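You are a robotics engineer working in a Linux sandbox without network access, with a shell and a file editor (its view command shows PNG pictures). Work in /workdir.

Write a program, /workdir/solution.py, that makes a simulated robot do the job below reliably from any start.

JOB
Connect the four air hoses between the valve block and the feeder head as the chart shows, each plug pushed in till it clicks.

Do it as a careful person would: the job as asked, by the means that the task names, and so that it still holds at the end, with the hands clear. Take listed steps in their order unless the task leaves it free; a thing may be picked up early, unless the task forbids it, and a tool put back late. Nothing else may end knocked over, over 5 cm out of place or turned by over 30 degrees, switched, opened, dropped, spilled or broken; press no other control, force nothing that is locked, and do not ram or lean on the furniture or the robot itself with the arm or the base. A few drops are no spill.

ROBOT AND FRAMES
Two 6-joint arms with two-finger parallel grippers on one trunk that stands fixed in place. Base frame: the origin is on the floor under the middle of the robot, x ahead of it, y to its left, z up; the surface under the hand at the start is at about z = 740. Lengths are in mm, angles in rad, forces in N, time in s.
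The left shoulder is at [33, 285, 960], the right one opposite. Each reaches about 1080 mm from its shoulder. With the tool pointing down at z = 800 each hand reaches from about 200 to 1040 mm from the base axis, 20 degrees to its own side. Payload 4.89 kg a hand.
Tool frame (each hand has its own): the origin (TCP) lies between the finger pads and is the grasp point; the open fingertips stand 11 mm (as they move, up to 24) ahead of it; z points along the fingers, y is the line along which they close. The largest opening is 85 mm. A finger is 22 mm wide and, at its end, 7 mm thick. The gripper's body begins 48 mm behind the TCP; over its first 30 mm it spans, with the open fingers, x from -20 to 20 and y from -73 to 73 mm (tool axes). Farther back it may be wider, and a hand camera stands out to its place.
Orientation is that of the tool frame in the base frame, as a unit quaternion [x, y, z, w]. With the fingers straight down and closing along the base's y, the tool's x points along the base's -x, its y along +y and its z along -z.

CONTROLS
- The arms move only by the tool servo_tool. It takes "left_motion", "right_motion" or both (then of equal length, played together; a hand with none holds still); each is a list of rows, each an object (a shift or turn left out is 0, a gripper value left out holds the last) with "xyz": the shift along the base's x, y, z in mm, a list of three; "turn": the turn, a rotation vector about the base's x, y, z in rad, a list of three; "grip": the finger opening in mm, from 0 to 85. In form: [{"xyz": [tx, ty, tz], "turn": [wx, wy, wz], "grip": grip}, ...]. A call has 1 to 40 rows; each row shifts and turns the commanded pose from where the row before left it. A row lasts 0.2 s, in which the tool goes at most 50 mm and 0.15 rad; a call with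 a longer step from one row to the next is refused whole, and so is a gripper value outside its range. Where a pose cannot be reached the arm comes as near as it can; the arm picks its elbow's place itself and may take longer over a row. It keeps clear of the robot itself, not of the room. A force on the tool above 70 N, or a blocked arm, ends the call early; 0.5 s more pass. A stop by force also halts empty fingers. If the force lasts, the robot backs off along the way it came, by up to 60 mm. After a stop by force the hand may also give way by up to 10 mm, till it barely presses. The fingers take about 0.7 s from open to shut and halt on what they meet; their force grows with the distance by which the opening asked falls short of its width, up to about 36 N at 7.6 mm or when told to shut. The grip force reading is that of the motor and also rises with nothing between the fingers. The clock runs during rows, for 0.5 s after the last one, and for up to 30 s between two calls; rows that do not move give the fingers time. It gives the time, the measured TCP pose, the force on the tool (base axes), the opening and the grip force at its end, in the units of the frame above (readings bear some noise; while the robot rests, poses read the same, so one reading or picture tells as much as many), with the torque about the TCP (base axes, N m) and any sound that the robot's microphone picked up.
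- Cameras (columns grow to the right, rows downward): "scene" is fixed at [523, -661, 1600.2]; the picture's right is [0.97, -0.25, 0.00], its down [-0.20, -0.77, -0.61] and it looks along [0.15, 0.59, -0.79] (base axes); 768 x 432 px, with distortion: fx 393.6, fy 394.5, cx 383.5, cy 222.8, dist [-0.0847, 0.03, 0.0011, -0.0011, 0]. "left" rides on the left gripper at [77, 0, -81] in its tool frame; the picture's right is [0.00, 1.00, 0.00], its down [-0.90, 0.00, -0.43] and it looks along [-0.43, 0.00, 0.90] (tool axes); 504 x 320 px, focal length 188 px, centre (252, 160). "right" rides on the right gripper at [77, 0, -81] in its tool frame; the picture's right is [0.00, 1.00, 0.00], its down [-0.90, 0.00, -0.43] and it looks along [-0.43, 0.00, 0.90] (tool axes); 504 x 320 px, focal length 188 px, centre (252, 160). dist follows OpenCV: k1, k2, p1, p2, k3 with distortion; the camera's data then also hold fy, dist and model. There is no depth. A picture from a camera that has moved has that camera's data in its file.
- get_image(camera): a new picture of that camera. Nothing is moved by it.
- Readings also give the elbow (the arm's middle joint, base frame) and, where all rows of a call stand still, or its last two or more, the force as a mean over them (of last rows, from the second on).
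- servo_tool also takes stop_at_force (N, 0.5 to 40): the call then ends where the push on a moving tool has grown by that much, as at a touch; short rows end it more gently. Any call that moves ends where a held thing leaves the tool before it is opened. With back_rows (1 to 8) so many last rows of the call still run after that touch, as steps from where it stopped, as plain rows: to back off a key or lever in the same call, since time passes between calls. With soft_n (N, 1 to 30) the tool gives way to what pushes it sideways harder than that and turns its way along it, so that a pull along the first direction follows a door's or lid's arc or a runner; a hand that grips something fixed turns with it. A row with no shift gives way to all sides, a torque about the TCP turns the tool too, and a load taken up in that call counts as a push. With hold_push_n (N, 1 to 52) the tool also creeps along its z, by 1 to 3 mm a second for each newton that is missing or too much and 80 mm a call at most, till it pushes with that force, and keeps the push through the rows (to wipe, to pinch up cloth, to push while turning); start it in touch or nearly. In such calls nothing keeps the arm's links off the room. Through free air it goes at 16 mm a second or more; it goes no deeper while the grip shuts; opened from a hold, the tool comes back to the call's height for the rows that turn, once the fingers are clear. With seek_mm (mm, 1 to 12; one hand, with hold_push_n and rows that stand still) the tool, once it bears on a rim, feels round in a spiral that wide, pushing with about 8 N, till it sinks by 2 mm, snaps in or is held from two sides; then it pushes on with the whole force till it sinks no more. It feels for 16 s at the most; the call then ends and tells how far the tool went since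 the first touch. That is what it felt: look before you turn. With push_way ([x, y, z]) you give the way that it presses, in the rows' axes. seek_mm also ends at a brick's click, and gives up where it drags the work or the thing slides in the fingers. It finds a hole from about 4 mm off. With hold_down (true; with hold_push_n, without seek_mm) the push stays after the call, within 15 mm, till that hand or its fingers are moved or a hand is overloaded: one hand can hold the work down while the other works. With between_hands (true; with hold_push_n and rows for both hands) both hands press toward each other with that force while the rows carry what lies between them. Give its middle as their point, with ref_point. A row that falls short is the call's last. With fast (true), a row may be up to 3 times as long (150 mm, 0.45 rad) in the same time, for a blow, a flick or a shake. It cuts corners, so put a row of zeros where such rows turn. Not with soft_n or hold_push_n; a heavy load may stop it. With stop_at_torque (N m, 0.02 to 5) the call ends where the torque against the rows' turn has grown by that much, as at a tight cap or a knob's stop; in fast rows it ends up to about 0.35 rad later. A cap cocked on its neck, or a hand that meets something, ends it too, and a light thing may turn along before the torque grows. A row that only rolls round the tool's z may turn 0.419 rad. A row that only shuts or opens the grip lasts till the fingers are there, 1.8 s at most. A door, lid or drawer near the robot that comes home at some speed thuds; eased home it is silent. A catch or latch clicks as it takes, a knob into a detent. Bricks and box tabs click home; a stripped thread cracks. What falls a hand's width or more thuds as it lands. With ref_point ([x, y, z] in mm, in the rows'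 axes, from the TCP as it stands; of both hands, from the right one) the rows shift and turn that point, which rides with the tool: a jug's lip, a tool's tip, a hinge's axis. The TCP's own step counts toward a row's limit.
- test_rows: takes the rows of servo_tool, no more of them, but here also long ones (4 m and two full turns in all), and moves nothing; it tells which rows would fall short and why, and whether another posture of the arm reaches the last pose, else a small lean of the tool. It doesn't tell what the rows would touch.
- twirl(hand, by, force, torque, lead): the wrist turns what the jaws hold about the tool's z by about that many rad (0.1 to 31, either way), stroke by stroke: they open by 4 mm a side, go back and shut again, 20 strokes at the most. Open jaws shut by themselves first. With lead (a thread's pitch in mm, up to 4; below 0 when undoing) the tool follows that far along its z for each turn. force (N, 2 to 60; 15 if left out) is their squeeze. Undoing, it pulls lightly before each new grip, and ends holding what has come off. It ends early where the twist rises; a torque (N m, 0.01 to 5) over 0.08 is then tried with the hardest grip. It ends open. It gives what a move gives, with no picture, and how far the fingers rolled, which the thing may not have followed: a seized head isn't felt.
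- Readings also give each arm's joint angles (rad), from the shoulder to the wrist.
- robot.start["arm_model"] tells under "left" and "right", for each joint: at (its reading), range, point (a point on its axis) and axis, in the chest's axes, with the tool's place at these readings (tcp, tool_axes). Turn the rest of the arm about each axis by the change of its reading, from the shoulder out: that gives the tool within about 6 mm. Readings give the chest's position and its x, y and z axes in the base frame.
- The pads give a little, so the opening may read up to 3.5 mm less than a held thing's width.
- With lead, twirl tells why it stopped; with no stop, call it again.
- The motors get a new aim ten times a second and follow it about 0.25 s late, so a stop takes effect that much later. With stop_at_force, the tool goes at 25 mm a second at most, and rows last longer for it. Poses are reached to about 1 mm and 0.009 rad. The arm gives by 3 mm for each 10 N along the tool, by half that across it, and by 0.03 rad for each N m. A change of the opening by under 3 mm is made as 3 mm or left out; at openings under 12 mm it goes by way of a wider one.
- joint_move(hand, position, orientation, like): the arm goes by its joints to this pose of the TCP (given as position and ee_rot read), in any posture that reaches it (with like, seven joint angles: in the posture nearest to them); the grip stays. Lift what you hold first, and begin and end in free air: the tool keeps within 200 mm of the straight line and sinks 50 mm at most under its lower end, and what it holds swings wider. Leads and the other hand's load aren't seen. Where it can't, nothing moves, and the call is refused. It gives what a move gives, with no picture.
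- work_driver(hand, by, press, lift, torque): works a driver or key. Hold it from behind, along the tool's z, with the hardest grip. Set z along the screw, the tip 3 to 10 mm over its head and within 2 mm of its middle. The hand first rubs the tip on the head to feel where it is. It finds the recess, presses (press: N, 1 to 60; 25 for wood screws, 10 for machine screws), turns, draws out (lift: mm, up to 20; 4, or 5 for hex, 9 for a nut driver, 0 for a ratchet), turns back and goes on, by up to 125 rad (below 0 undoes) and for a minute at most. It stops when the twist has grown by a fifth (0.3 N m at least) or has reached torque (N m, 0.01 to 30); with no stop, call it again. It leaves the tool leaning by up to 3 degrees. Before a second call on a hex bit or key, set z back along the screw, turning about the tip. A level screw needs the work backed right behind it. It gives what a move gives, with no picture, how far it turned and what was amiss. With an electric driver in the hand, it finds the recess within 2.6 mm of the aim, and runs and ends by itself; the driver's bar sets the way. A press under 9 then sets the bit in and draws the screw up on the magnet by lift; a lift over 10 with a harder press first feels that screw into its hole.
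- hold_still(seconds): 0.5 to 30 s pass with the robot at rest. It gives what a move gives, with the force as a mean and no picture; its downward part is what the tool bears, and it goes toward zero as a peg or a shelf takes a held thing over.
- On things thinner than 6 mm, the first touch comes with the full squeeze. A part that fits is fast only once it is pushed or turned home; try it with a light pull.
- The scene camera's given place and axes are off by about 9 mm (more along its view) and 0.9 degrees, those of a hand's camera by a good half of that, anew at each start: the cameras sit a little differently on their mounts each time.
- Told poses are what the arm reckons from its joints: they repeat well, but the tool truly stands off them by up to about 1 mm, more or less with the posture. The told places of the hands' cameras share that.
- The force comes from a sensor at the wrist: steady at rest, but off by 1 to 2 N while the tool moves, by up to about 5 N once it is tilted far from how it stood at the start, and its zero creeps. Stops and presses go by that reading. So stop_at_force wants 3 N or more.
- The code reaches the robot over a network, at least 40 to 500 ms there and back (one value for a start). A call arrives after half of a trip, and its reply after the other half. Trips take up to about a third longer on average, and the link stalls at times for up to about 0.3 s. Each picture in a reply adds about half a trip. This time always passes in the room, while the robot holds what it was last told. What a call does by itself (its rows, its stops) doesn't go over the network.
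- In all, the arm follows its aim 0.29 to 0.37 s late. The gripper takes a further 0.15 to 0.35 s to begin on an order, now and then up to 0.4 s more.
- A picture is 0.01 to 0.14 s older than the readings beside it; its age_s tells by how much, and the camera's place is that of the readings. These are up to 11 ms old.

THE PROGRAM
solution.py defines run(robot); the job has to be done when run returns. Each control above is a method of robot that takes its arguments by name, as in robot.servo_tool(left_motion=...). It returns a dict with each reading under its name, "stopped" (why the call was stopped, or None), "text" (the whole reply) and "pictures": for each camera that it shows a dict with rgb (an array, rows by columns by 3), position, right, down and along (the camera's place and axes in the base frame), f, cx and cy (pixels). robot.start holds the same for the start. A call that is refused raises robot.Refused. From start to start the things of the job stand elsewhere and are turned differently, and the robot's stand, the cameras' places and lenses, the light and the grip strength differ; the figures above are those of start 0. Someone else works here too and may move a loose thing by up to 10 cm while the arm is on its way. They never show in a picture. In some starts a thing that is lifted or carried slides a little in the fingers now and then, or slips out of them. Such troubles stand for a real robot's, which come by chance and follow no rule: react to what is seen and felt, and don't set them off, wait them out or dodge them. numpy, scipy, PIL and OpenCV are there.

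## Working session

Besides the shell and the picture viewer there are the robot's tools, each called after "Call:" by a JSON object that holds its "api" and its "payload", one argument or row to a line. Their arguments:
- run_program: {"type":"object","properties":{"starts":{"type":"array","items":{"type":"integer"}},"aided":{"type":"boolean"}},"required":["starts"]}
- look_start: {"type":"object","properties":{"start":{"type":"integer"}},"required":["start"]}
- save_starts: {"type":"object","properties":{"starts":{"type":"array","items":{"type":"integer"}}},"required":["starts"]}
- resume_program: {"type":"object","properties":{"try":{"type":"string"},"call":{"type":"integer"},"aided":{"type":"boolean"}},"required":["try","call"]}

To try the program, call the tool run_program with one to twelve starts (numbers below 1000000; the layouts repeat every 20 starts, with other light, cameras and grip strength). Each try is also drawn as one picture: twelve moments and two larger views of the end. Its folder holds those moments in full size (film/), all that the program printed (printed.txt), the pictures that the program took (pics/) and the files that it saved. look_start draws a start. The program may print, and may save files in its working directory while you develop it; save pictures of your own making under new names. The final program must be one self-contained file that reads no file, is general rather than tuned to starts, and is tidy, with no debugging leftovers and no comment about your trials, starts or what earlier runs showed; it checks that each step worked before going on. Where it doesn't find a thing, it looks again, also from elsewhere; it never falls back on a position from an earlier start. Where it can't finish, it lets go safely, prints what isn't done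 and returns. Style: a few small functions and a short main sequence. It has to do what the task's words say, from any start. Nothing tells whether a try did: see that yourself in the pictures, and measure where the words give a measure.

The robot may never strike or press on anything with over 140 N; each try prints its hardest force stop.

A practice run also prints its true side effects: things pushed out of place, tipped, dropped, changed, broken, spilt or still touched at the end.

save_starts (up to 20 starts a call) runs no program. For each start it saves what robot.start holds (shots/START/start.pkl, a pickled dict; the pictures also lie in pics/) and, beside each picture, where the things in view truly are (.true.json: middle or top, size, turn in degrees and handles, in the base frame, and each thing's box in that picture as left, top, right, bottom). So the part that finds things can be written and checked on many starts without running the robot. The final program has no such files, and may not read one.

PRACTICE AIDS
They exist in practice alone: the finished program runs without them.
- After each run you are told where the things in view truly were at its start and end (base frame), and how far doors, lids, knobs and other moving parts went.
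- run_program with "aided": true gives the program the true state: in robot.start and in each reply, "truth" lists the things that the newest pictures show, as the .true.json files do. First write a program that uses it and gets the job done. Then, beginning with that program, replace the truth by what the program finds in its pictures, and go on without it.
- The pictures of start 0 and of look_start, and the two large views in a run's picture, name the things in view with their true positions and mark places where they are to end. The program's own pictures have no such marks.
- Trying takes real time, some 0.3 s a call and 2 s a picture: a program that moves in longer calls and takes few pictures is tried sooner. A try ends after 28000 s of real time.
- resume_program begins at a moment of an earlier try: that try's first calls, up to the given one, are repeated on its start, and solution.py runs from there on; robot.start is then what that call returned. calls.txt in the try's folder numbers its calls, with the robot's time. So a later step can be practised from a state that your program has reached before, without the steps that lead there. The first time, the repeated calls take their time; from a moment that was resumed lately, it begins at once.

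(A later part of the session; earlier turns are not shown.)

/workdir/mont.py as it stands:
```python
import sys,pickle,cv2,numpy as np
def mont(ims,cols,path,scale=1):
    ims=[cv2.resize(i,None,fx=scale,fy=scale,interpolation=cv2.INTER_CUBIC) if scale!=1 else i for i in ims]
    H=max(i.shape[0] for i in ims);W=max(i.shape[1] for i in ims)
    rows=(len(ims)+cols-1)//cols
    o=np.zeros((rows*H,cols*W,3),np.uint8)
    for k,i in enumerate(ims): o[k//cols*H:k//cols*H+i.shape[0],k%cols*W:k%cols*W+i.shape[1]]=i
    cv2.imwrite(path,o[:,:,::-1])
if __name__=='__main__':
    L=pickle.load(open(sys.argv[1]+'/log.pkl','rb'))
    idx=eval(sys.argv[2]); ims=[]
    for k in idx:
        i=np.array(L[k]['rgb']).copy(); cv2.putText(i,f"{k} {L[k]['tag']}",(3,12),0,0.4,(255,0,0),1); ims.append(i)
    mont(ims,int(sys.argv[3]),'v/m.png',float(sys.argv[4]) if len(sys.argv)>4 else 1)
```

```bash
cd /workdir && cat src/f_cell.py src/g_pick.py
```

```text
# ---------------------------------------------------------------- getting to know the bench

class Cell:
    """The arms and what is known of the bench."""

    def __init__(self, robot):
        self.arms = [Arm(robot, name) for name in SIDE]
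        self.blocks = []
        self.front = self.middle = None  # the bench's front edge, and its middle from left to right
        self.last_seen = {}

    def other(self, arm):
        return self.arms[arm is self.arms[0]]

    def take(self, arm):
        """Have the other arm out of this one's way."""
        self.other(arm).park()
        return arm

    def nearest_arm(self, point):
        return self.take(self.arms[int(point[1] < 0.5 * (self.middle or 0))])

    def room(self, tool, opening):
        """How far the hand stays from the blocks at this pose."""
        return clearance(tool.at(hand_outline(opening)), self.blocks).min()


def facing(point, yaw, lean, back, height):
    return Pose(point - back * heading(yaw) + height * UP, tool_axes(yaw, 0, lean * DEG))


def find_blocks(cell):
    for x, y in ((480, 100), (420, -100), (560, -40), (400, 180)):
        arm = cell.nearest_arm([x, y])
        arm.fly(Pose(np.array([x, y, BENCH + 240]), tool_axes(0, 0, 32 * DEG)), grip=85)
        rows = port_rows(arm.look())
        if rows[1][0] > 0.13:
            return sorted((block for _, block in rows), key=lambda block: -block.place[1])
    raise Setback("the two blocks are not to be seen")


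def bench_edge(view, start, outward):
    """The point at which the pale bench ends, on the way from a start in a direction."""
    spots = Pose(np.array([*start[:2], BENCH]), frame_of(outward)).at(grid(np.arange(0, 400, 4), np.arange(-60, 61, 6), [0])[:, :, 0])
    grey = np.median(view.sample(view.grey, spots), 1)
    return spots[np.argmax(np.cumsum(grey - 0.7 * np.percentile(grey, 90))), 10]


def survey(cell):
    """Find both blocks and the bench's edges, and calibrate the hand cameras on the ports."""
    blocks, views, tops = find_blocks(cell), [], []
    middle = (blocks[0].place[:3] + blocks[1].place[:3]) / 2
    for arm, block in zip(cell.arms, blocks):
        centre, yaw = block.place[:3], block.place[3]
        cell.take(arm).fly(facing(middle, 0, 35, 150, 150), grip=85)
        views.append(arm.look())
        bench = middle + grid(range(-170, -60, 5), range(-200, 200, 5), [BENCH - PORT_Z])[:, :, 0]
        cast = np.median(views[-1].sample(views[-1].rgb, bench), (0, 1)) * arm.cast / PAINT["bench"]
        arm.cast = cast / cast[1]
        for turn, lean, back, height in ((0, 30, 90, 85), (0.5, 25, 70, 100), (-0.5, 25, 70, 100), (0, 0, 60, 130)):
            arm.move(facing(centre, yaw + turn, lean, back, height))
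            views.append(arm.look())
        arm.move(facing(middle + [0, 250 * arm.side, 0], 0, 0, 170, 280))
        tops.append(arm.look())
    seen = adjust(blocks, views, (16, 6, 3), cell.arms)
    if min(sum(sighting[1] is block for sighting in seen) for block in blocks) < 12:
        raise Setback("the ports do not show clearly")
    for block, own in zip(blocks, (views[1:4], views[6:9])):
        block.face = np.median([view.sample(view.grey, block.pose.at(Block.FACE)) for view in own], 0)
    cell.front = np.mean([bench_edge(view, view.eye + [130, 0, 0], np.pi)[0] for view in tops])
    for arm, view in zip(cell.arms, tops):
        arm.corner = np.array([cell.front + 165, bench_edge(view, [cell.front + 130, view.eye[1] + 100 * arm.side], arm.side * np.pi / 2)[1]])
    cell.middle = np.mean([arm.corner[1] for arm in cell.arms])
    # The valve's labels are single digits, the feeder's are words.
    cell.blocks = sorted(blocks, key=lambda block: np.mean(block.face[:, 58:86] > block.face[:, 58:86].mean() * 1.15))


def relocate(cell, arm, block):
    """Find a block again that is not where it was."""
    for turn, back in ((0, 130), (0.4, 200), (-0.4, 200)):
        arm.fly(arm.within_reach(facing(block.place[:3], block.place[3] + turn, 20, back, 170)))
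        view = arm.look()
        search_face(view, block)
        if track(block, [view]):
            return
    raise Setback("a block is not to be seen")


def look_down(cell, point):
    """Two views of the bench round a point."""
    arm, views = cell.nearest_arm(point), []
    goal = arm.within_reach(Pose(np.array([point[0] + 10, point[1] + 50 * arm.side, BENCH + 205]), tool_axes(0)))
    for aside in (0, -100 * arm.side):
        arm.fly(arm.within_reach(Pose(goal.point + [0, aside, 0], goal.frame)), grip=85)
        views.append(arm.look())
    return views


def loose_plugs(cell, colour, wanted):
    """Look from place after place till so many plugs of this colour are found; gives them with their views."""
    lookouts = [np.array([cell.front + x, cell.middle + y, BENCH])
                for x, y in ((140, 120), (140, -120), (330, 360), (330, -360), (140, 380), (140, -380), (280, 0))]
    hints = cell.last_seen.get(colour, [])
    if hints:
        hint = np.mean(hints, 0)
        lookouts = [hint] + sorted(lookouts, key=lambda point: length(point - hint))
    found = []
    for point in lookouts:
        views = look_down(cell, point)
        for name in CHART:
            plugs = [plug for plug in lying_plugs(views, name) if clearance(plug.point, cell.blocks) > 0]
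            if plugs and (name == colour or name not in cell.last_seen):
                cell.last_seen[name] = [plug.point for plug in plugs[:2]]
            for rough in plugs[:3] if name == colour else ():
                plug = fit_plug(views, colour, rough, np.array([8, 8, 6, 0.3, 0.15]))
                if plug.score > 0.5 and all(length(plug.point - known.point) > 18 for known, _ in found):
                    found.append((plug, views))
        if len(found) >= wanted:
            break
    if not found:
        raise Setback(f"no loose {colour} plug is to be seen")
    return found[:wanted]


# ---------------------------------------------------------------- picking a plug up

@dataclass
class Grasp:
    arm: Arm
    tool: Pose
    opening: float
    true: bool  # whether it holds the plug well enough to plug it in


def hold_for(yaw, roll, lean, opening, point):
    """The tool's pose with the fingers round a point and their lowest corner just over the bench."""
    frame = tool_axes(yaw, roll, lean)
    tips = grid([-11, 11], [-opening / 2 - 7, opening / 2 + 7], [FINGER]).reshape(-1, 3) @ frame.T
    height = BENCH + 1 - tips[:, 2].min()
    return Pose(point + frame[:, 2] * (height - point[2]) / frame[2, 2], frame)


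def entry_roll(cell, arm, port):
    """The roll about the port's axis at which the hand best gets there, and the room that it then has."""
    options = []
    for roll in np.array([0, 8, -8, 16, -16, 24, -24, 32, -32]) * DEG:
        frame = tool_axes(port.pose.yaw, roll, LEAN)
        tools = [Pose(port.pose.at([depth, 0, 0]) - GRIP * frame[:, 2], frame) for depth in (-17, -45, -70)]
        if all(arm.reaches(tool) for tool in tools):
            room = min(clearance(tool.at(hand_outline(24)), [cell.blocks[port.block is cell.blocks[0]]]).min() for tool in tools)
            options.append((min(room, 10) - 3 * abs(roll), room, roll))
    return max(options)[:0:-1] if options else (0.0, -np.inf)


def plan_grasp(cell, plug, port):
    """The best way to take the plug: a true hold if there is room for it, else one to move it with.

    The fingers may come askew, as the plug swings into line when they shut.
    """
    options = []
    for arm in cell.arms:
        enters = entry_roll(cell, arm, port)[1] > 0
        to_port = arm.stretch(Pose(port.pose.point, tool_axes(0, 0, LEAN)))
        for flip, turn, roll, lean in product((0, 180), range(-60, 61, 10), (0, 8, -8, 15, -15, 22, -22), (15, 0, 30)):
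            opening, yaw = 24 + min(0.3 * abs(turn), 12), plug.yaw + (flip + turn) * DEG
            tool = hold_for(yaw, roll * DEG, lean * DEG, opening, plug.point - (2.5 - abs(turn) / 30) * heading(yaw))
            true = enters and (flip, roll, lean) == (0, 0, 15)
            shallow = max(tool.at([0, 0, FINGER])[2] - BENCH - 4, 0)
            if shallow < 5:
                cost = (turn / 25) ** 2 + 7 * (not true) + shallow + flip / 180 + abs(roll) / 20 + lean / 100
                options.append((cost + max(arm.stretch(tool), to_port) / 1000, Grasp(arm, tool, opening, true)))
    for _, grasp in sorted(options, key=lambda option: option[0]):
        way = [grasp.tool.shifted(0, 0, -back) for back in (0, 40, 80)]
        if all(grasp.arm.reaches(tool) and cell.room(tool, grasp.opening) > 3 for tool in way):
            return grasp
    return None


def touch_down(arm, tool):
    """Lower the hand to a pose till it touches. Gives how much higher than expected that was."""
    arm.move(tool.shifted(0, 0, -12), step=10, guard=8)
    arm.move(tool.shifted(0, 0, -9))
    arm.shift(14 * tool.frame[:, 2], rows=7, stop_at_force=4)
    return arm.pose.point[2] + 1 - tool.point[2]


def pick_up(cell, plug, views, port):
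    """Take a plug from the bench. Gives the grasp."""
    grasp = plan_grasp(cell, plug, port)
    if grasp is None:
        raise Setback("there is no room for the fingers at the plug")
    arm = cell.take(grasp.arm)
    arm.fly(grasp.tool.shifted(0, 0, -130).raised(55), grip=grasp.opening)
    arm.move(grasp.tool.shifted(0, 0, -65))
    close = fit_plug(views + [arm.look()], port.colour, plug, np.array([5, 5, 5, 0.2, 0.15]))
    if close.score < 0.5:
        raise Setback("the plug is no longer where it was seen")
    tool = Pose(grasp.tool.point + (close.point - plug.point) * [1, 1, 0], frame_of(close.yaw - plug.yaw) @ grasp.tool.frame)
    arm.move(tool.shifted(0, 0, -50))
    early = touch_down(arm, tool)
    arm.servo([{"xyz": [0, 0, 1]}, {"grip": 0}])
    if arm.width < 4:
        raise Setback("the fingers missed the plug")
    grasp.true = grasp.true and abs(early) < 1.8 and abs(close.point[2] - LYING_Z) < 2.5 and 13.5 < arm.width < 15.8
    yaw = arm.angles(arm.pose)[0]
    yaw += np.pi * (np.cos(yaw - close.yaw) < 0)
    lying = Pose(np.array([*close.point[:2], LYING_Z + early if grasp.true else close.point[2]]), frame_of(yaw))
    arm.held = arm.pose.inverse() * lying
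    arm.held.point[1] = 0
    return grasp


def free_spot(cell, arm, views, port, anchor):
    """A bare place near the held plug where it can be taken with a true hold."""
    plug = arm.pose * arm.held
    spots = grid(np.arange(-200, 201, 10), np.arange(-200, 201, 10), [0]).reshape(-1, 3) + [*plug.point[:2], BENCH]
    footprint = grid(np.arange(-48, 41, 4), np.arange(-30, 31, 3), [0]).reshape(-1, 3) @ frame_of(plug.yaw).T
    clutter = 1 - np.mean([view.sample(view.bare_bench(), spots[:, None] + footprint) for view in views], (0, 2))
    way = spots - plug.point
    cost = 1500 * clutter + length(way) + np.maximum(-way @ plug.axis, 0) + 0.3 * length(spots - port.pose.point)
    cost += 5 * np.maximum(80 - clearance(spots, cell.blocks), 0)
    cost += 5 * np.maximum(cell.front + 70 - spots[:, 0], 0)
    if anchor:
        cost += 5 * np.maximum(length(spots - anchor.pose.at([-40, 0, 0])) - 360, 0)
    for k in np.argsort(cost)[:200]:
        spot = Pose(np.array([*spots[k, :2], LYING_Z]), plug.frame)
        tools = [Pose(plug.point + share * (spot.point - plug.point) + 15 * UP, plug.frame) * arm.held.inverse() for share in (0.3, 0.6, 1)]
        if arm.reaches(tools[-1]) and min(cell.room(tool, 15) for tool in tools) > 0:
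            return spot
    return Pose(np.array([*plug.point[:2], LYING_Z]), plug.frame)


def lay_down(cell, arm, views, port, anchor):
    spot = free_spot(cell, arm, views, port, anchor)
    cell.last_seen[port.colour] = [spot.point]
    arm.move(arm.pose.shifted(0, 0, -15), step=8)
    arm.carry(spot.raised(15), step=15, guard=12)
    arm.shift([0, 0, -20], rows=10, stop_at_force=4)
    arm.servo([{"xyz": [0, 0, 2]}, {"grip": max(arm.width + 10, 26)}])
    arm.held = None
    arm.rise()
```

```bash
cd /workdir && cat src/h_insert.py src/i_main.py src/z_dev.py; cat build.sh tr.py dl.py ed.py; ls runs
```

```text
# ---------------------------------------------------------------- plugging in

def above(port):
    """Where a held plug and the block's face are both in the camera's view, with no ring behind the plug."""
    return port.pose.shifted(-42, PORT_PITCH / 2 * (1 if port.index > 1 else -1), 100)


def bring_to(cell, arm, port):
    """Carry the held plug round the front of the blocks to above its port, with the hose trailing behind."""
    start, goal = arm.pose * arm.held, above(port)
    arm.carry(start.raised(20), step=8)
    arm.carry(start.raised(80), step=15)
    way = goal.point - start.point
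    if abs(way[1]) > 250 or clearance(np.linspace(start.point + 80 * UP, goal.point - 50 * UP, 20)[3:-3], cell.blocks).min() < 25:
        ends = [block.pose.at([0, side, 0]) for block in cell.blocks for side in (100, -100)]
        lane = max(min(x for x, y, _ in ends if abs(y - start.point[1] - way[1] / 2) < abs(way[1]) / 2 + 100) - 70, cell.front + 100)
        along = np.sign(way[1]) * np.pi / 2
        for y, yaw in ((start.point[1] + 0.1 * way[1], 0.7 * along), (goal.point[1] - 0.1 * way[1], 0.7 * along)):
            corner = Pose(np.array([lane, y, start.point[2] + 90]), frame_of(yaw))
            arm.carry(arm.within_reach(corner * arm.held.inverse()) * arm.held, step=20)
    arm.carry(goal, step=20)


def take_aim(cell, arm, port, roll):
    """See how the plug sits in the fingers and where the port is. Gives the pose for the nose at the hole."""
    views = [arm.look()]
    if not track(port.block, views):
        relocate(cell, arm, port.block)
        arm.carry(above(port), step=20)
        views = [arm.look()]
    plug = fit_plug(views, port.colour, arm.pose * arm.held, np.array([4, 0.2, 0.1, 0.01, 0.06]))
    if plug.score < 0.6:
        raise Setback("the plug does not show in the fingers")
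    arm.held = arm.pose.inverse() * plug
    rolled = Pose(np.zeros(3), frame_of(0, roll))
    arm.carry(port.pose.shifted(-69, 0, 70), step=20)
    arm.carry((port.pose * rolled).shifted(-69, 0, 10), step=15)
    if not track(port.block, views + [arm.look()]):
        raise Setback("the port does not show clearly")
    return port.pose * rolled


def push(arm, hole, tip, force, deepest):
    """Push a point of the tool along the hole's axis till a click, the force or the depth, giving way sideways.

    Gives where the point got to and the force on it there, both in the hole's frame.
    """
    arm.servo([{}, {}, {}])
    rest, clicks = arm.force, arm.clicks
    for _ in range(60):
        offset, load = hole.local(arm.pose.at(tip)), (arm.force - rest) @ hole.frame
        if arm.clicks > clicks or offset[0] > deepest or -load[0] > (force if offset[0] > 3.5 else 9):
            break
        step = np.clip(0.2 * load if offset[0] > 3 or load[0] < -1.5 else -0.7 * offset, -1, 1)
        step[0] = 1.5 if -load[0] < 20 else 2.5
        arm.servo([{"xyz": (hole.frame @ step).tolist()}, {}, {}])
    arm.shift(hole.frame @ [0.35 * load[0], 0, 0])
    return offset, load


def start_plug(arm, port, hole):
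    """Feel for the hole with the held plug, push it in as far as this hold allows, and let go."""
    clicks, nose = arm.clicks, arm.held.at([NOSE[1], 0, 0])
    deepest = min(SEAT + 2, -arm.held.shifted(NOSE[1], 0, 0).local([-11, 0, FINGER])[0] - 1)
    pecks, aim = list(PECKS), hole
    for _ in range(len(PECKS) + 3):
        arm.carry(aim.shifted(-32, 0, 0), step=10)
        arm.carry(aim.shifted(-31, 0, 0))
        offset, load = push(arm, aim, nose, 19, deepest)
        if offset[0] > 5 or not pecks:
            break
        arm.shift(-6 * hole.axis)
        # On the hole's bevel the sideways force points to its middle.
        on_bevel = length(load[1:]) > 0.3 * abs(load[0]) and offset[0] > 0.5
        aim = aim.shifted(0, *(offset + load / length(load[1:]))[1:]) if on_bevel else hole.shifted(0, *pecks.pop(0))
    if offset[0] <= 5:
        raise Setback("the plug does not find the hole")
    port.block.plugged.add(port.index)
    port.clicked = arm.clicks > clicks
    arm.grip(24)
    arm.held = None
    arm.rise(BENCH + 150)


def brace_pose(cell, arm, port):
    """A pose with the shut fingers just behind the block, as near to the port's axis as the arm gets."""
    for aside, roll, lean in product((0, 20, 40), (35, 45), (0, -12)):
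        frame = tool_axes(port.pose.yaw, -arm.side * roll * DEG, lean * DEG)
        tip = port.pose.at([98, arm.side * aside, 12])
        tool = Pose(tip - FINGER * frame[:, 2], frame)
        if arm.reaches(tool) and min(cell.room(tool.raised(height), 0) for height in (0, 30, 60)) > 0 \
                and abs(port.block.pose.local(tip)[1]) < 92:
            return tool


def see_plug_in(cell, arm, port):
    """Look at a port. Gives the pose of the plug in it, or None."""
    views = []
    for turn in (0.45, -0.45):
        goal = arm.within_reach(facing(port.pose.point, port.pose.yaw + turn, 20, 85, 105))
        arm.move(goal, grip=60) if views else arm.fly(goal, grip=60)
        views.append(arm.look())
    if not track(port.block, views):
        relocate(cell, arm, port.block)
        raise Setback("a block has moved")
    plug = fit_plug(views, port.colour, port.pose.shifted(SEAT - 3 - NOSE[1], 0, 0), np.array([5, 2, 3, 0.1, 0.15]))
    return plug if plug.score > 0.5 else None


def press_home(cell, port):
    """Take a started plug by its collar and push on its barrel, with the other hand behind the block."""
    plans = []
    for arm in cell.arms:
        roll, room = entry_roll(cell, arm, port)
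        brace = brace_pose(cell, cell.other(arm), port)
        stretch = arm.stretch(Pose(port.pose.point, tool_axes(0, 0, LEAN)))
        plans.append((1e4 * (room < 0) + 1e3 * (brace is None) + stretch, arm, roll, brace))
    _, arm, roll, brace = min(plans, key=lambda plan: plan[0])
    plug = see_plug_in(cell, cell.take(arm), port)
    if plug is None:
        port.block.plugged.discard(port.index)
        raise Setback("the plug has come out of its port")
    hole = port.pose * Pose(np.zeros(3), frame_of(0, roll))
    depth = hole.local(plug.point)[0] + NOSE[1]
    frame = tool_axes(hole.yaw, roll, LEAN)
    tool = Pose(hole.at([depth - 54, 0, -2]) - GRIP * frame[:, 2], frame)
    arm.move(tool.shifted(0, 0, -70), grip=24)
    arm.move(tool, step=10, guard=8)
    arm.move(tool)
    arm.grip(0)
    if brace is not None:
        helper, brace = cell.other(arm), brace_pose(cell, cell.other(arm), port) or brace
        helper.fly(brace.raised(130).shifted(0, 0, -60), grip=0)
        helper.move(brace.raised(70))
        helper.move(brace, step=10, guard=8)
        helper.shift(-18 * hole.axis, rows=9, stop_at_force=6)
    clicks = arm.clicks
    push(arm, hole, arm.pose.local(hole.at([depth - 2.5, 0, 0])), 52, SEAT + (4 if brace is None else 9))
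    port.clicked = arm.clicks > clicks
    arm.grip(24)
    if brace is not None:
        helper.shift(8 * hole.axis)
        helper.move(helper.pose.raised(100), step=20)
        helper.park()
    arm.rise(BENCH + 150)


# ---------------------------------------------------------------- the job

def choose_end(cell, ends):
    """Which port of a hose comes next, and the plug for it with its views."""
    free = [port for port in ends if not port.plugged]
    found = loose_plugs(cell, ends[0].colour, len(free))
    middle = np.mean([plug.at([-100, 0, 0]) for plug, _ in found], 0)
    port = max(free, key=lambda port: length(port.pose.point - middle))
    # The plug on the left of the pair goes to the port on the left, so that the hose does not cross itself.
    to_left = port.pose.point[1] >= max(end.pose.point[1] for end in ends)
    leftward = left_of(bearing(sum(plug.axis for plug, _ in found)))
    found.sort(key=lambda pair: pair[0].point @ leftward, reverse=bool(to_left))
    cell.last_seen[port.colour] = [(found[-1][0].point + 2 * port.pose.at([-130, 0, 0])) / 3]
    return port, *found[0]


def plug_in_next(cell, ends):
    port, plug, views = choose_end(cell, ends)
    anchor = next((end for end in ends if end.plugged), None)
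    grasp = pick_up(cell, plug, views, port)
    if not grasp.true:
        return lay_down(cell, grasp.arm, views, port, anchor)
    bring_to(cell, grasp.arm, port)
    hole = take_aim(cell, grasp.arm, port, entry_roll(cell, grasp.arm, port)[0])
    start_plug(grasp.arm, port, hole)


def let_go(cell):
    """Put down what the hands hold and take them up."""
    for arm in cell.arms:
        try:
            if arm.held is not None and arm.width > 8:
                arm.shift([-40, 0, 0], rows=4, stop_at_force=10)
                arm.shift([0, 0, BENCH + 20 - arm.pose.point[2]], rows=20, stop_at_force=4)
            if arm.pose.point[2] < BENCH + 130:
                arm.grip(26)
            arm.held = None
            arm.rise()
        except Setback as setback:
            print(setback)


def connect(cell, ends):
    for _ in range(9):
        if all(port.clicked for port in ends):
            return
        try:
            started = [port for port in ends if port.plugged and not port.clicked]
            if started:
                press_home(cell, started[0])
            else:
                plug_in_next(cell, ends)
        except Setback as setback:
            print(f"{ends[0].colour} hose: {setback}")
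            let_go(cell)


def run(robot):
    cell = Cell(robot)
    survey(cell)
    hoses = [[Port(name, colour, block, names.index(name)) for name, block, names in zip(pair, cell.blocks, PORT_NAMES)]
             for colour, pair in CHART.items()]
    for ends in hoses:
        connect(cell, ends)
    for arm in cell.arms:
        arm.park()
    missing = [f"{port.colour} at {port.name}" for ends in hoses for port in ends if not port.clicked]
    print("Not done: " + ", ".join(missing) if missing else "All four hoses are connected.")


# ================= dev logging (not in the final file)
import pickle as _pk, traceback as _tb, functools as _ft
_LOG=[]; _TXT=[]; _ST={'n':0,'t':0,'truth':[],'depth':0}
def _f(x):
    if isinstance(x,Pose): return f"P({x.point[0]:.1f},{x.point[1]:.1f},{x.point[2]:.1f} y{x.yaw/DEG:.1f} p{x.pitch/DEG:.1f} s{x.score:.2f})"
    if isinstance(x,(float,np.floating)): return f"{x:.2f}"
    if isinstance(x,np.ndarray): return str(np.round(x,2).tolist()) if x.size<9 else 'arr'
    if isinstance(x,(list,tuple)): return '['+' '.join(map(_f,x[:4]))+(f' ..{len(x)}' if len(x)>4 else '')+']'
    if isinstance(x,Port): return f"{x.colour}@{x.name}"
    if isinstance(x,Arm): return x.name
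    if isinstance(x,Block): return f"B({x.place[0]:.1f},{x.place[1]:.1f},{x.place[2]:.1f} y{x.place[3]/DEG:.1f})"
    if isinstance(x,Grasp): return f"G({x.arm.name} {np.round(x.arm.angles(x.tool)/DEG).tolist()} o{x.opening} {x.true} w{x.arm.width})"
    if isinstance(x,View): return f"v{x.picture.get('k')}"
    if isinstance(x,Cell): return ''
    return str(x)[:60]
def _say(s): _TXT.append(f"{_ST['n']:4d} {_ST['t']:6.1f} "+' '*_ST['depth']+s)
class _Proxy:
    def __init__(s,r): s.r=r; s.start=r.start; s.Refused=r.Refused
    def __getattr__(s,name):
        def call(**k):
            _ST['n']+=1; o=getattr(s.r,name)(**k)
            if 'clock' in o: _ST['t']=o['clock']
            if name=='get_image':
                p=o['pictures'][k['camera']]; p['k']=len(_LOG); _ST['truth']=o.get('truth') or []
                _LOG.append(dict(p,cam=k['camera'],truth=_ST['truth'],tag=str(_ST['n']),last=_ST.get(k['camera'])))
            if name=='servo_tool':
                h='left' if 'left_motion' in k else 'right'; _ST[h]={q:v for q,v in o.items() if q not in('pictures','truth')}
                ex=[x for x in o['text'].split('\n') if not x.startswith(('left','right','chest','clock','hardest','stops so'))]
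                if _ST.get('push'):
                    hole,tip,arm=_ST['push']; arm.reading=o
                    _ST.setdefault('rest',arm.force); q=hole.local(arm.pose.at(tip)); f=(arm.force-_ST['rest'])@hole.frame
                    _ST['line'].append(f"{q[0]:.1f},{q[1]:.1f},{q[2]:.1f}:{-f[0]:.0f},{f[1]:.0f},{f[2]:.0f}{o.get('heard','')}")
                elif ex and not(len(ex)==1 and 'stop_at_force' in k and o['stopped'] and 0): _say(f"  . {h} {o[h+'_position']} F{o[h+'_contact_force']} w{o[h+'_width']} "+' '.join(ex)[:200])
            return o
        return call
def _near(colour,p):
    T=[t for t in _ST['truth'] if t['name']==colour+' plug']
    if not T: return ''
    t=min(T,key=lambda t:length(np.array(t['centre'])-p.point)); y=(t['yaw']+90)*DEG; pi=(t['tilt']-90)*DEG
    c=np.array(t['centre'])-2.5*heading(y,pi)
    return f" err{_f((p.point-c)@p.frame)} dy{wrap(p.yaw-y)/DEG:.1f} truepitch{t['tilt']-90}"
def _trace(name):
    fn=globals()[name]
    def w(*a,**k):
        if name=='push': _ST.update(push=(a[1],a[2],a[0]),line=[]); _ST.pop('rest',None)
        if name in _OPEN: _say(f"{name} "+' '.join(map(_f,a))+(str(k) if k else ''))
        _ST['depth']+=1
        try: r=fn(*a,**k)
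        except Setback as e: _say(f"!! {name}: {e}"); raise
        finally: _ST['depth']-=1; _ST['push']=None
        if name=='push': _say('push '+' | '.join(_ST['line']))
        elif name=='fit_plug': _say(f"fit {_f(a[0])} {_f(r)} moved{_f(a[2].local(r.point))}"+_near(a[1],r)+(' free '+(lambda q:_f(a[2].local(q.point))+f'{q.pitch/DEG:.1f}')(fn(*a[:3],np.array([4,.2,4,.01,.1]))) if a[3][2]<1 else ''))
        elif name=='track': _say(f"track {_f(a[0])} {_f(a[1])} {r} n={len(sightings(a[1],a[0],3))}")
        elif name=='survey': _say('survey '+_f(a[0].blocks)+_f([x.corner for x in a[0].arms])+str([np.round(x.mount,3).tolist()+np.round(x.cast,2).tolist() for x in a[0].arms])); _ST['cal']={x.name:(x.mount.copy(),x.cast.copy()) for x in a[0].arms}; _ST['blocks']=[(b.place.copy(),b.face) for b in a[0].blocks]
        elif r is not None: _say(f"{name} -> {_f(r)}")
        return r
    globals()[name]=w
_OPEN=['connect','pick_up','lay_down','bring_to','take_aim','start_plug','press_home','relocate','let_go','make_way']
for _n in _OPEN+['push','fit_plug','track','survey','touch_down','free_spot','see_plug_in']:
    if _n in globals(): _trace(_n)
_run=run
def run(robot):
    try: _run(_Proxy(robot))
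    except Exception: _say(_tb.format_exc()); print(_tb.format_exc()[-600:])
    finally:
        open('trace.txt','w').write('\n'.join(_TXT)+'\n'); _pk.dump([dict(l,rgb=np.asarray(l['rgb'],np.uint8)) for l in _LOG],open('log.pkl','wb')); _pk.dump({k:_ST.get(k) for k in('cal','blocks')},open('cal.pkl','wb'))
#!/bin/sh
cd /workdir
if [ "$1" = final ]; then cat src/[a-y]_*.py > solution.py; else cat src/[a-z]_*.py > solution.py; fi
python3 -c "import solution" && wc -l solution.py
import sys,re
# compact trace: tr.py run_dir from to
L=open(sys.argv[1]+'/trace.txt').read().split('\n'); a=int(sys.argv[2]) if len(sys.argv)>2 else 0; b=int(sys.argv[3]) if len(sys.argv)>3 else 99999
for l in L:
    m=re.match(r'\s*(\d+)\s+[\d.]+ (.*)',l)
    if not m: print(l[:150]); continue
    n=int(m[1]); t=m[2]
    if not a<=n<=b or 'changed by as much' in t or re.match(r'\s*(take_aim|start_plug|see_plug_in ->|pick_up  P)',t) or ('track' in t and 'True' in t): continue
    if t.strip().startswith('push'):
        s=t.strip()[5:].split(' | '); s=[x for x in s if not re.match(r'-\d',x)]
        t='  push '+' '.join(re.sub(r',[-\d.]+,[-\d.]+:',':',x).replace('-0,','0,').replace(',-0',',0') for x in s)
    t=re.sub(r'; the commanded pose.*','',t)
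    print(n,t[:330])
import pickle,glob,sys,re
exec(''.join(open(f).read() for f in sorted(glob.glob('/workdir/src/[a-y]_*.py'))))
from mont import mont
np.set_printoptions(precision=1,suppress=True,linewidth=170)
class FA:
    def __init__(s,n,m,c): s.name=n; s.mount=m; s.cast=c
def load(run):
    L=pickle.load(open(run+'/log.pkl','rb')); C=pickle.load(open(run+'/cal.pkl','rb'))
    A={h:FA(h,*C['cal'][h]) if C['cal'] else FA(h,np.zeros(7),np.ones(3)) for h in SIDE}
    class VV:
        def __getitem__(s,k): return View(A[L[k]['cam']],L[k])
    return L,VV(),C
def toolpose(l):
    h=l['cam']; return Pose(np.array(l['last'][h+'_position']),Rotation.from_quat(l['last'][h+'_ee_rot']).as_matrix())
def show(run,idx,cols=3,scale=1):
    L=pickle.load(open(run+'/log.pkl','rb')); ims=[]
    for k in idx:
        i=np.array(L[k]['rgb']).copy(); cv2.putText(i,f"v{k}",(3,14),0,0.5,(255,0,255),1); ims.append(i)
    mont(ims,cols,'/workdir/v/m.png',scale)
if __name__=='__main__': show(sys.argv[1],eval(sys.argv[2]),int(sys.argv[3]),float(sys.argv[4]) if len(sys.argv)>4 else 1)
def sub(f,a,b):
    p='/workdir/src/'+f; s=open(p).read(); assert s.count(a)==1,(f,a,s.count(a)); open(p,'w').write(s.replace(a,b))
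def between(f,a,b,new):
    p='/workdir/src/'+f; s=open(p).read(); i=s.index(a); j=s.index(b,i) if b else len(s); open(p,'w').write(s[:i]+new+s[j:])
002_start0
003_start0
004_start0
005_start1
005_start2
005_start5
005_start8
006_start5
007_start2
008_start2
009_start2
011_start1
012_start1
013_start0
013_start1
013_start2
013_start5
```

```bash
cd /workdir && python3 tr.py runs/013_start2 | head -120; ls runs/013_start2 runs/013_start2/film; cat runs/013_start2/printed.txt | tail -30
```

```text
31 survey [B(591.3,17.9,787.6 y10.1) B(613.6,-196.4,787.6 y-0.2)][[547.74, 523.48] [547.74, -669.58]][[1.985, -2.065, 1.371, -0.006, -0.008, 0.0, -0.003, 0.94, 1.0, 1.05], [-2.871, 1.861, 4.128, -0.006, -0.003, 0.005, 0.002, 1.0, 1.0, 1.03]]
31 connect  [red@1 red@CARRY]
38  fit [v13 v14] P(421.8,-41.7,747.0 y-87.0 p-0.7 s0.86) moved[-0.97, -0.94, -0.35] err[-0.81, -1.05, 0.04] dy-0.0 truepitch0
38  fit [v13 v14] P(521.6,-36.2,747.1 y-86.7 p-0.4 s0.84) moved[-0.56, -1.09, -0.33] err[-1.37, -0.16, 0.06] dy0.3 truepitch0
44   fit [v13 v14 v15] P(421.4,-42.3,746.4 y-86.7 p-0.2 s0.85) moved[0.5, -0.44, -0.66] err[-0.33, -1.49, -0.62] dy0.3 truepitch0
48   touch_down -> 0.05
49  pick_up -> G(right [-87.0, 0.0, 15.0] o24.0 True w14.7)
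49  bring_to  right red@CARRY
53   fit [v16] P(570.5,-196.4,887.6 y-0.8 p0.5 s0.87) moved[-0.5, 0.37, 0.02] err[-0.98, 0.52, -0.35] dy0.2 truepitch1 free [-3.62, 0.3, 2.17]-0.5
74   push 1.7:0,0,0 2.4:2,0,0 3.3:4,0,1 3.8:6,0,1 5.8:5,0,-1 7.2:6,0,1 7.6:9,0,2 7.8:11,0,1 8.1:13,1,1 8.9:17,0,2 9.5:19,0,2 9.5:1,0,-3
77  press_home  red@CARRY
83    fit [v18 v19] P(596.0,-173.4,788.4 y-0.3 p0.5 s0.88) moved[-1.47, -0.02, 0.7] err[-1.48, 0.56, 0.41] dy-0.3 truepitch0
101   push 6.9:0,0,0 6.9:2,1,0 6.9:8,0,1 6.9:11,-1,0 7.0:14,-1,1 7.4:18,0,-1 8.5:21,0,-1 13.1:17,0,-1snap 13.1:-1,2,0
114  fit [v20 v21] P(566.9,-48.9,747.0 y8.7 p0.4 s0.84) moved[-1.36, 0.02, -0.44] err[-0.53, 0.59, -1.04] dy-0.3 truepitch0
120   fit [v20 v21 v22] P(567.3,-48.5,746.6 y8.6 p0.7 s0.83) moved[0.39, 0.31, -0.33] err[-0.15, 0.89, -1.36] dy-0.4 truepitch0
124   touch_down -> 0.65
125  pick_up -> G(left [9.0, 0.0, 15.0] o24.0 True w14.7)
125  bring_to  left red@1
129   fit [v23] P(539.3,56.0,888.2 y10.9 p-1.3 s0.89) moved[-2.36, 0.33, 0.01] err[-2.15, 0.81, 0.12] dy0.9 truepitch0 free [-3.71, 0.35, 0.95]-1.7
149   push 0.1:0,0,0 1.6:3,1,1 2.4:4,1,1 4.2:4,-1,1 5.1:4,0,1 6.1:6,1,1 6.8:8,-1,0 7.3:11,0,0 9.0:12,0,1 10.0:12,-1,0 11.8:12,0,0snap 11.8:0,-1,-4
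152 connect  [green@4 green@BLOW]
160  fit [v25 v26] P(437.9,-180.6,747.3 y109.5 p-4.4 s0.83) moved[-0.12, -0.23, -0.09] err[1.08, 0.62, -0.61] dy-0.5 truepitch0
160  fit [v25 v26] P(530.5,-146.8,751.3 y106.3 p-9.1 s0.54) moved[0.19, 1.21, 3.89] err[0.52, 2.13, 4.42] dy-3.7 truepitch0
163   fit [v25 v26 v27] P(437.7,-180.6,747.5 y109.4 p-0.7 s0.83) moved[0.08, 0.22, 0.19] err[1.13, 0.85, -0.49] dy-0.6 truepitch0
167   touch_down -> 0.55
168  pick_up -> G(right [109.0, 0.0, 15.0] o24.0 True w14.7)
168  bring_to  right green@4
172   fit [v28] P(556.3,-34.4,887.0 y11.0 p-0.9 s0.86) moved[-2.31, 0.19, 0.01] err[-3.16, 0.66, -0.07] dy1.0 truepitch0 free [-4.0, 0.13, 1.19]-1.3
191   push 0.3:0,0,0 1.7:3,1,1 2.2:6,1,1 3.0:8,-1,1 4.7:6,0,-1 5.6:7,2,1 6.3:9,0,0 6.7:13,-1,1 7.5:16,0,1 8.1:19,-1,2 8.1:1,0,-3
194  press_home  green@4
200    fit [v30 v31] P(585.4,-52.4,787.6 y8.5 p0.5 s0.88) moved[-1.87, 0.81, -0.08] err[-1.97, 1.27, -0.33] dy-0.5 truepitch1
220   push 6.6:0,0,0 6.6:4,-1,1 6.6:7,0,1 6.7:13,0,1 6.6:16,-1,1 6.7:18,0,1 8.1:18,-1,0 9.3:20,-1,0 11.8:22,0,0 16.0:18,1,0snap 16.0:-2,2,0
233  fit [v32 v33] P(574.9,-126.7,747.2 y18.9 p2.9 s0.84) moved[-0.6, 0.36, -0.19] err[-0.74, 0.29, -0.75] dy0.9 truepitch0
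236   fit [v32 v33 v34] P(575.1,-126.9,746.0 y18.9 p2.4 s0.85) moved[0.12, -0.22, -1.23] err[-0.6, 0.07, -1.99] dy0.9 truepitch0
240   touch_down -> -0.55
241  pick_up -> G(right [-21.0, 0.0, 15.0] o36.0 True w14.7)
241  bring_to  right green@BLOW
245   fit [v35] P(572.3,-195.7,888.4 y-0.8 p0.5 s0.86) moved[-0.16, 0.58, -0.0] err[-2.18, 1.21, -0.61] dy0.2 truepitch0 free [0.53, 0.61, -0.49]0.7
266   push 0.3:0,0,0 2.5:0,0,0 3.0:2,1,0 4.5:3,1,0 5.7:3,1,0 7.0:4,0,1 8.4:6,0,1 8.6:8,1,1 9.1:10,1,2 10.5:10,-1,0 11.6:10,-1,-1 13.6:12,0,2snap 13.5:-1,0,-1
269 connect  [blue@3 blue@FOOT]
291  fit [v41 v42] P(754.1,177.0,747.3 y-23.2 p1.5 s0.84) moved[-3.03, 1.32, -0.09] err[-0.9, 0.68, 0.33] dy-0.2 truepitch0
291  fit [v41 v42] P(793.2,269.0,747.5 y-23.8 p1.8 s0.85) moved[-3.87, 1.02, 0.09] err[-0.81, 0.72, 0.51] dy-0.8 truepitch0
294   fit [v41 v42 v43] P(754.0,177.1,747.2 y-23.4 p-0.1 s0.85) moved[-0.11, 0.06, -0.1] err[-1.03, 0.74, 0.21] dy-0.4 truepitch0
298   touch_down -> 0.55
299  pick_up -> G(left [-23.0, 0.0, 15.0] o24.0 True w14.7)
299  bring_to  left blue@FOOT
305   fit [v44] P(569.0,-241.1,888.2 y-1.3 p-0.9 s0.86) moved[-1.72, 1.03, 0.0] err[-2.48, 0.8, 0.21] dy-1.3 truepitch0 free [-3.39, 1.06, 1.14]-1.3
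325   push 0.2:1,0,0 0.9:3,0,1 1.9:4,0,0 2.6:6,0,0 4.8:4,1,0 5.4:5,0,0 5.8:7,1,0 6.5:10,0,1 7.1:13,0,1 9.4:13,1,0 10.8:13,0,0snap 10.9:1,-1,-1
336  fit [v46 v47] P(526.1,59.5,747.9 y38.9 p1.0 s0.84) moved[-1.58, 0.43, 0.47] err[-0.7, 0.71, -0.11] dy-0.1 truepitch0
339   fit [v46 v47 v48] P(525.9,60.0,746.7 y39.7 p-0.4 s0.81) moved[0.12, 0.43, -1.19] err[-0.54, 1.14, -1.31] dy0.7 truepitch0
343   touch_down -> 0.25
344  pick_up -> G(right [39.0, 0.0, 15.0] o24.0 True w14.7)
344  bring_to  right blue@3
348   track B(590.7,17.9,787.7 y10.4) [v49] False n=0
348   relocate  right B(590.7,17.9,787.7 y10.4)
351    track B(590.7,17.9,787.7 y10.4) [v50] False n=0
353    track B(590.7,17.9,787.7 y10.4) [v51] False n=0
356    track B(590.7,17.9,787.7 y10.4) [v52] False n=0
356    !! relocate: a block is not to be seen
356   !! take_aim: a block is not to be seen
356  let_go 
359    . right [409.3, -265.2, 1061.7] F[11.9, 14.8, -16.1] w14.7 heard: pop
376    . right [672.7, -121.4, 945.0] F[-0.4, 0.1, -0.4] w84.8 heard: thud
405  let_go 
412  fit [v69 v70] P(406.5,-230.7,789.3 y17.3 p-19.1 s0.83) moved[13.95, 29.94, 41.85] err[-1.52, 3.98, 0.83] dy-93.7 truepitch-23
417     . right [392.7, -234.5, 838.1] F[-0.8, 1.6, 2.3] w23.7 stopped in row 3 (right hand): the force on the tool passed its limit at 137 N (the readings are from after the stop)
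418   !! pick_up: the right hand was stopped: stopped in row 3 (right hand): the force on the tool passed its limit at 137 N (the readings are from after the stop)
418  let_go 
468  let_go 
518  let_go 
568  let_go 
618  let_go 
668  let_go 
668 connect  [yellow@2 yellow@LIFT]
675  fit [v151 v152] P(575.5,-378.1,746.6 y8.2 p-1.8 s0.86) moved[-1.01, 1.16, -0.76] err[0.13, 1.24, -0.35] dy0.2 truepitch0
675  fit [v151 v152] P(589.3,-477.1,746.9 y7.8 p-1.4 s0.86) moved[0.65, -0.18, -0.55] err[-0.02, 1.23, -0.15] dy-0.2 truepitch0
678   fit [v151 v152 v153] P(575.5,-377.8,746.1 y7.9 p-1.1 s0.85) moved[0.12, 0.27, -0.56] err[0.24, 1.51, -0.92] dy-0.1 truepitch0
682   touch_down -> 0.35
683  pick_up -> G(right [8.0, 0.0, 15.0] o24.0 True w14.7)
683  bring_to  right yellow@2
687     . right [535.0, -36.2, 856.6] F[-0.4, -3.7, 0.3] w14.7 heard: pop
689   track B(590.7,17.9,787.7 y10.4) [v154] False n=0
689   relocate  right B(590.7,17.9,787.7 y10.4)
692    track B(590.7,17.9,787.7 y10.4) [v155] False n=0
694    track B(590.7,17.9,787.7 y10.4) [v156] False n=0
696    track B(590.7,17.9,787.7 y10.4) [v157] False n=0
696    !! relocate: a block is not to be seen
696   !! take_aim: a block is not to be seen
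696  let_go 
705  fit [v158 v159] P(568.5,-67.5,755.4 y10.4 p-29.8 s0.71) moved[-10.1, -2.85, 7.98] err[-2.9, 3.26, -1.51] dy-88.6 truepitch-30
709  fit [v160 v161] P(568.5,-67.9,756.5 y10.9 p-30.9 s0.76) moved[-8.12, -3.95, 9.09] err[-3.53, 2.9, -0.67] dy-88.1 truepitch-30
713  fit [v162 v163] P(570.6,-67.0,754.1 y10.6 p-31.7 s0.83) moved[1.09, -0.98, 6.67] err[-0.34, 3.46, -1.59] dy-88.4 truepitch-30
749   fit [v158 v159 v174] P(568.3,-67.5,755.7 y10.9 p-30.4 s0.54) moved[-0.38, 0.11, 0.18] err[-2.77, 3.39, -2.25] dy-89.1 truepitch-30
752  let_go 
773  fit [v179 v180] P(570.9,-66.8,754.3 y10.7 p-31.0 s0.83) moved[1.34, 0.15, 6.9] err[-1.11, 3.71, -1.73] dy-89.3 truepitch-29
777  fit [v181 v182] P(569.3,-67.2,755.0 y11.0 p-30.8 s0.76) moved[-9.02, -3.4, 7.61] err[-2.87, 3.71, -1.94] dy-89.0 truepitch-29
803   fit [v179 v180 v191] P(569.2,-67.1,755.1 y10.7 p-30.9 s0.77) moved[-1.9, 0.04, -0.23] err[-3.02, 3.75, -1.95] dy-89.3 truepitch-29
806  let_go 
827  fit [v196 v197] P(571.1,-67.0,755.1 y10.7 p-30.4 s0.82) moved[2.29, -0.17, 7.74] err[-1.35, 3.45, -0.92] dy-89.3 truepitch-30
831  fit [v198 v199] P(569.0,-67.8,756.0 y10.9 p-30.8 s0.76) moved[-8.4, -4.64, 8.56] err[-3.69, 3.14, -1.37] dy-89.1 truepitch-30
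857   fit [v196 v197 v208] P(569.3,-67.3,755.5 y10.6 p-30.9 s0.81) moved[-1.77, 0.06, -0.6] err[-3.11, 3.5, -1.54] dy-89.4 truepitch-30
860  let_go 
881  fit [v213 v214] P(571.0,-67.4,754.5 y11.2 p-31.1 s0.82) moved[1.77, 0.26, 7.08] err[-0.79, 3.1, -2.55] dy-94.8 truepitch-30
885  fit [v215 v216] P(568.8,-68.3,756.1 y11.3 p-31.0 s0.76) moved[-9.55, -4.28, 8.71] err[-3.67, 2.64, -2.37] dy-94.7 truepitch-30
911   fit [v213 v214 v225] P(569.3,-67.7,755.3 y11.3 p-31.5 s0.74) moved[-1.87, 0.05, -0.22] err[-2.65, 3.16, -2.79] dy-94.7 truepitch-30
914  let_go 
935  fit [v230 v231] P(571.3,-67.5,754.9 y11.3 p-31.6 s0.83) moved[1.06, -0.24, 7.46] err[-0.75, 3.03, -2.09] dy-94.7 truepitch-30
939  fit [v232 v233] P(569.0,-68.2,755.8 y11.1 p-31.0 s0.77) moved[-9.38, -3.52, 8.42] err[-3.34, 2.74, -2.5] dy-94.9 truepitch-30
965   fit [v230 v231 v242] P(569.3,-67.7,755.5 y11.1 p-30.9 s0.83) moved[-2.07, 0.11, -0.54] err[-2.87, 3.13, -2.6] dy-94.9 truepitch-30
968  let_go 
978  fit [v243 v244] P(568.4,-72.9,759.6 y8.9 p-29.0 s0.67) moved[-13.22, 4.3, 12.16] err[-7.16, 3.12, 0.96] dy-98.1 truepitch-30
989  fit [v247 v248] P(572.3,-72.7,754.2 y8.9 p-30.0 s0.82) moved[3.07, 0.04, 6.78] err[-1.15, 2.71, -1.9] dy-98.1 truepitch-30
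993  fit [v249 v250] P(570.7,-73.2,755.8 y8.8 p-30.7 s0.77) moved[-8.61, -5.0, 8.38] err[-3.37, 2.45, -1.37] dy-98.2 truepitch-30
1019   fit [v243 v244 v259] P(569.6,-73.7,756.2 y8.6 p-30.3 s0.65) moved[2.54, -0.96, -2.45] err[-4.6, 2.14, -1.59] dy-98.4 truepitch-30
1022  let_go 
1032  fit [v260 v261] P(569.4,-72.9,757.7 y7.7 p-29.1 s0.65) moved[-11.37, 4.07, 10.33] err[-5.28, 2.89, -0.11] dy-94.3 truepitch-30
1043  fit [v264 v265] P(572.3,-72.5,754.2 y7.9 p-31.3 s0.83) moved[1.24, -1.13, 6.79] err[-1.0, 2.84, -1.85] dy-94.1 truepitch-30
1047  fit [v266 v267] P(570.1,-73.4,756.2 y7.9 p-30.8 s0.76) moved[-7.98, -4.68, 8.79] err[-4.0, 2.31, -1.29] dy-94.1 truepitch-30
1073   fit [v260 v261 v276] P(569.4,-73.3,756.3 y7.6 p-30.2 s0.62) moved[0.61, -0.36, -1.32] err[-4.64, 2.52, -1.51] dy-94.4 truepitch-30
1076  let_go 
runs/013_start2:
cal.pkl
calls.txt
film
film.png
log.pkl
pics
printed.txt
solution.py
trace.txt

runs/013_start2/film:
00_0s.png
01_47s.png
02_94s.png
03_152s.png
04_237s.png
05_366s.png
06_592s.png
07_733s.png
08_905s.png
09_1115s.png
10_1373s.png
11_1667s.png
blue hose: a block is not to be seen
blue hose: no loose blue plug is to be seen
blue hose: the right hand was stopped: stopped in row 3 (right hand): the force on the tool passed its limit at 137 N (the readings are from after the stop); the commanded pose is now the measured one
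blue hose: no loose blue plug is to be seen
blue hose: no loose blue plug is to be seen
blue hose: no loose blue plug is to be seen
blue hose: no loose blue plug is to be seen
blue hose: no loose blue plug is to be seen
yellow hose: a block is not to be seen
yellow hose: the right hand was stopped: stopped in row 2 (right hand): the force on the tool changed by as much as was asked; the commanded pose now lies on the row's line, as far along as the tool got
yellow hose: the right hand was stopped: stopped in row 3 (right hand): the force on the tool changed by as much as was asked; the commanded pose now lies on the row's line, as far along as the tool got
yellow hose: the right hand was stopped: stopped in row 4 (right hand): the force on the tool changed by as much as was asked; the commanded pose now lies on the row's line, as far along as the tool got
yellow hose: the right hand was stopped: stopped in row 3 (right hand): the force on the tool changed by as much as was asked; the commanded pose now lies on the row's line, as far along as the tool got
yellow hose: the right hand was stopped: stopped in row 4 (right hand): the force on the tool changed by as much as was asked; the commanded pose now lies on the row's line, as far along as the tool got
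yellow hose: the right hand was stopped: stopped in row 2 (right hand): the force on the tool changed by as much as was asked; the commanded pose now lies on the row's line, as far along as the tool got
yellow hose: the right hand was stopped: stopped in row 2 (right hand): the force on the tool changed by as much as was asked; the commanded pose now lies on the row's line, as far along as the tool got
yellow hose: the right hand was stopped: stopped in row 3 (right hand): the force on the tool changed by as much as was asked; the commanded pose now lies on the row's line, as far along as the tool got
Not done: blue at 3, yellow at 2, yellow at LIFT
```

```bash
cd /workdir && python3 dl.py runs/013_start2 "[41,44,46,48,49,50]" 3 1
```

```text
(no output)
```

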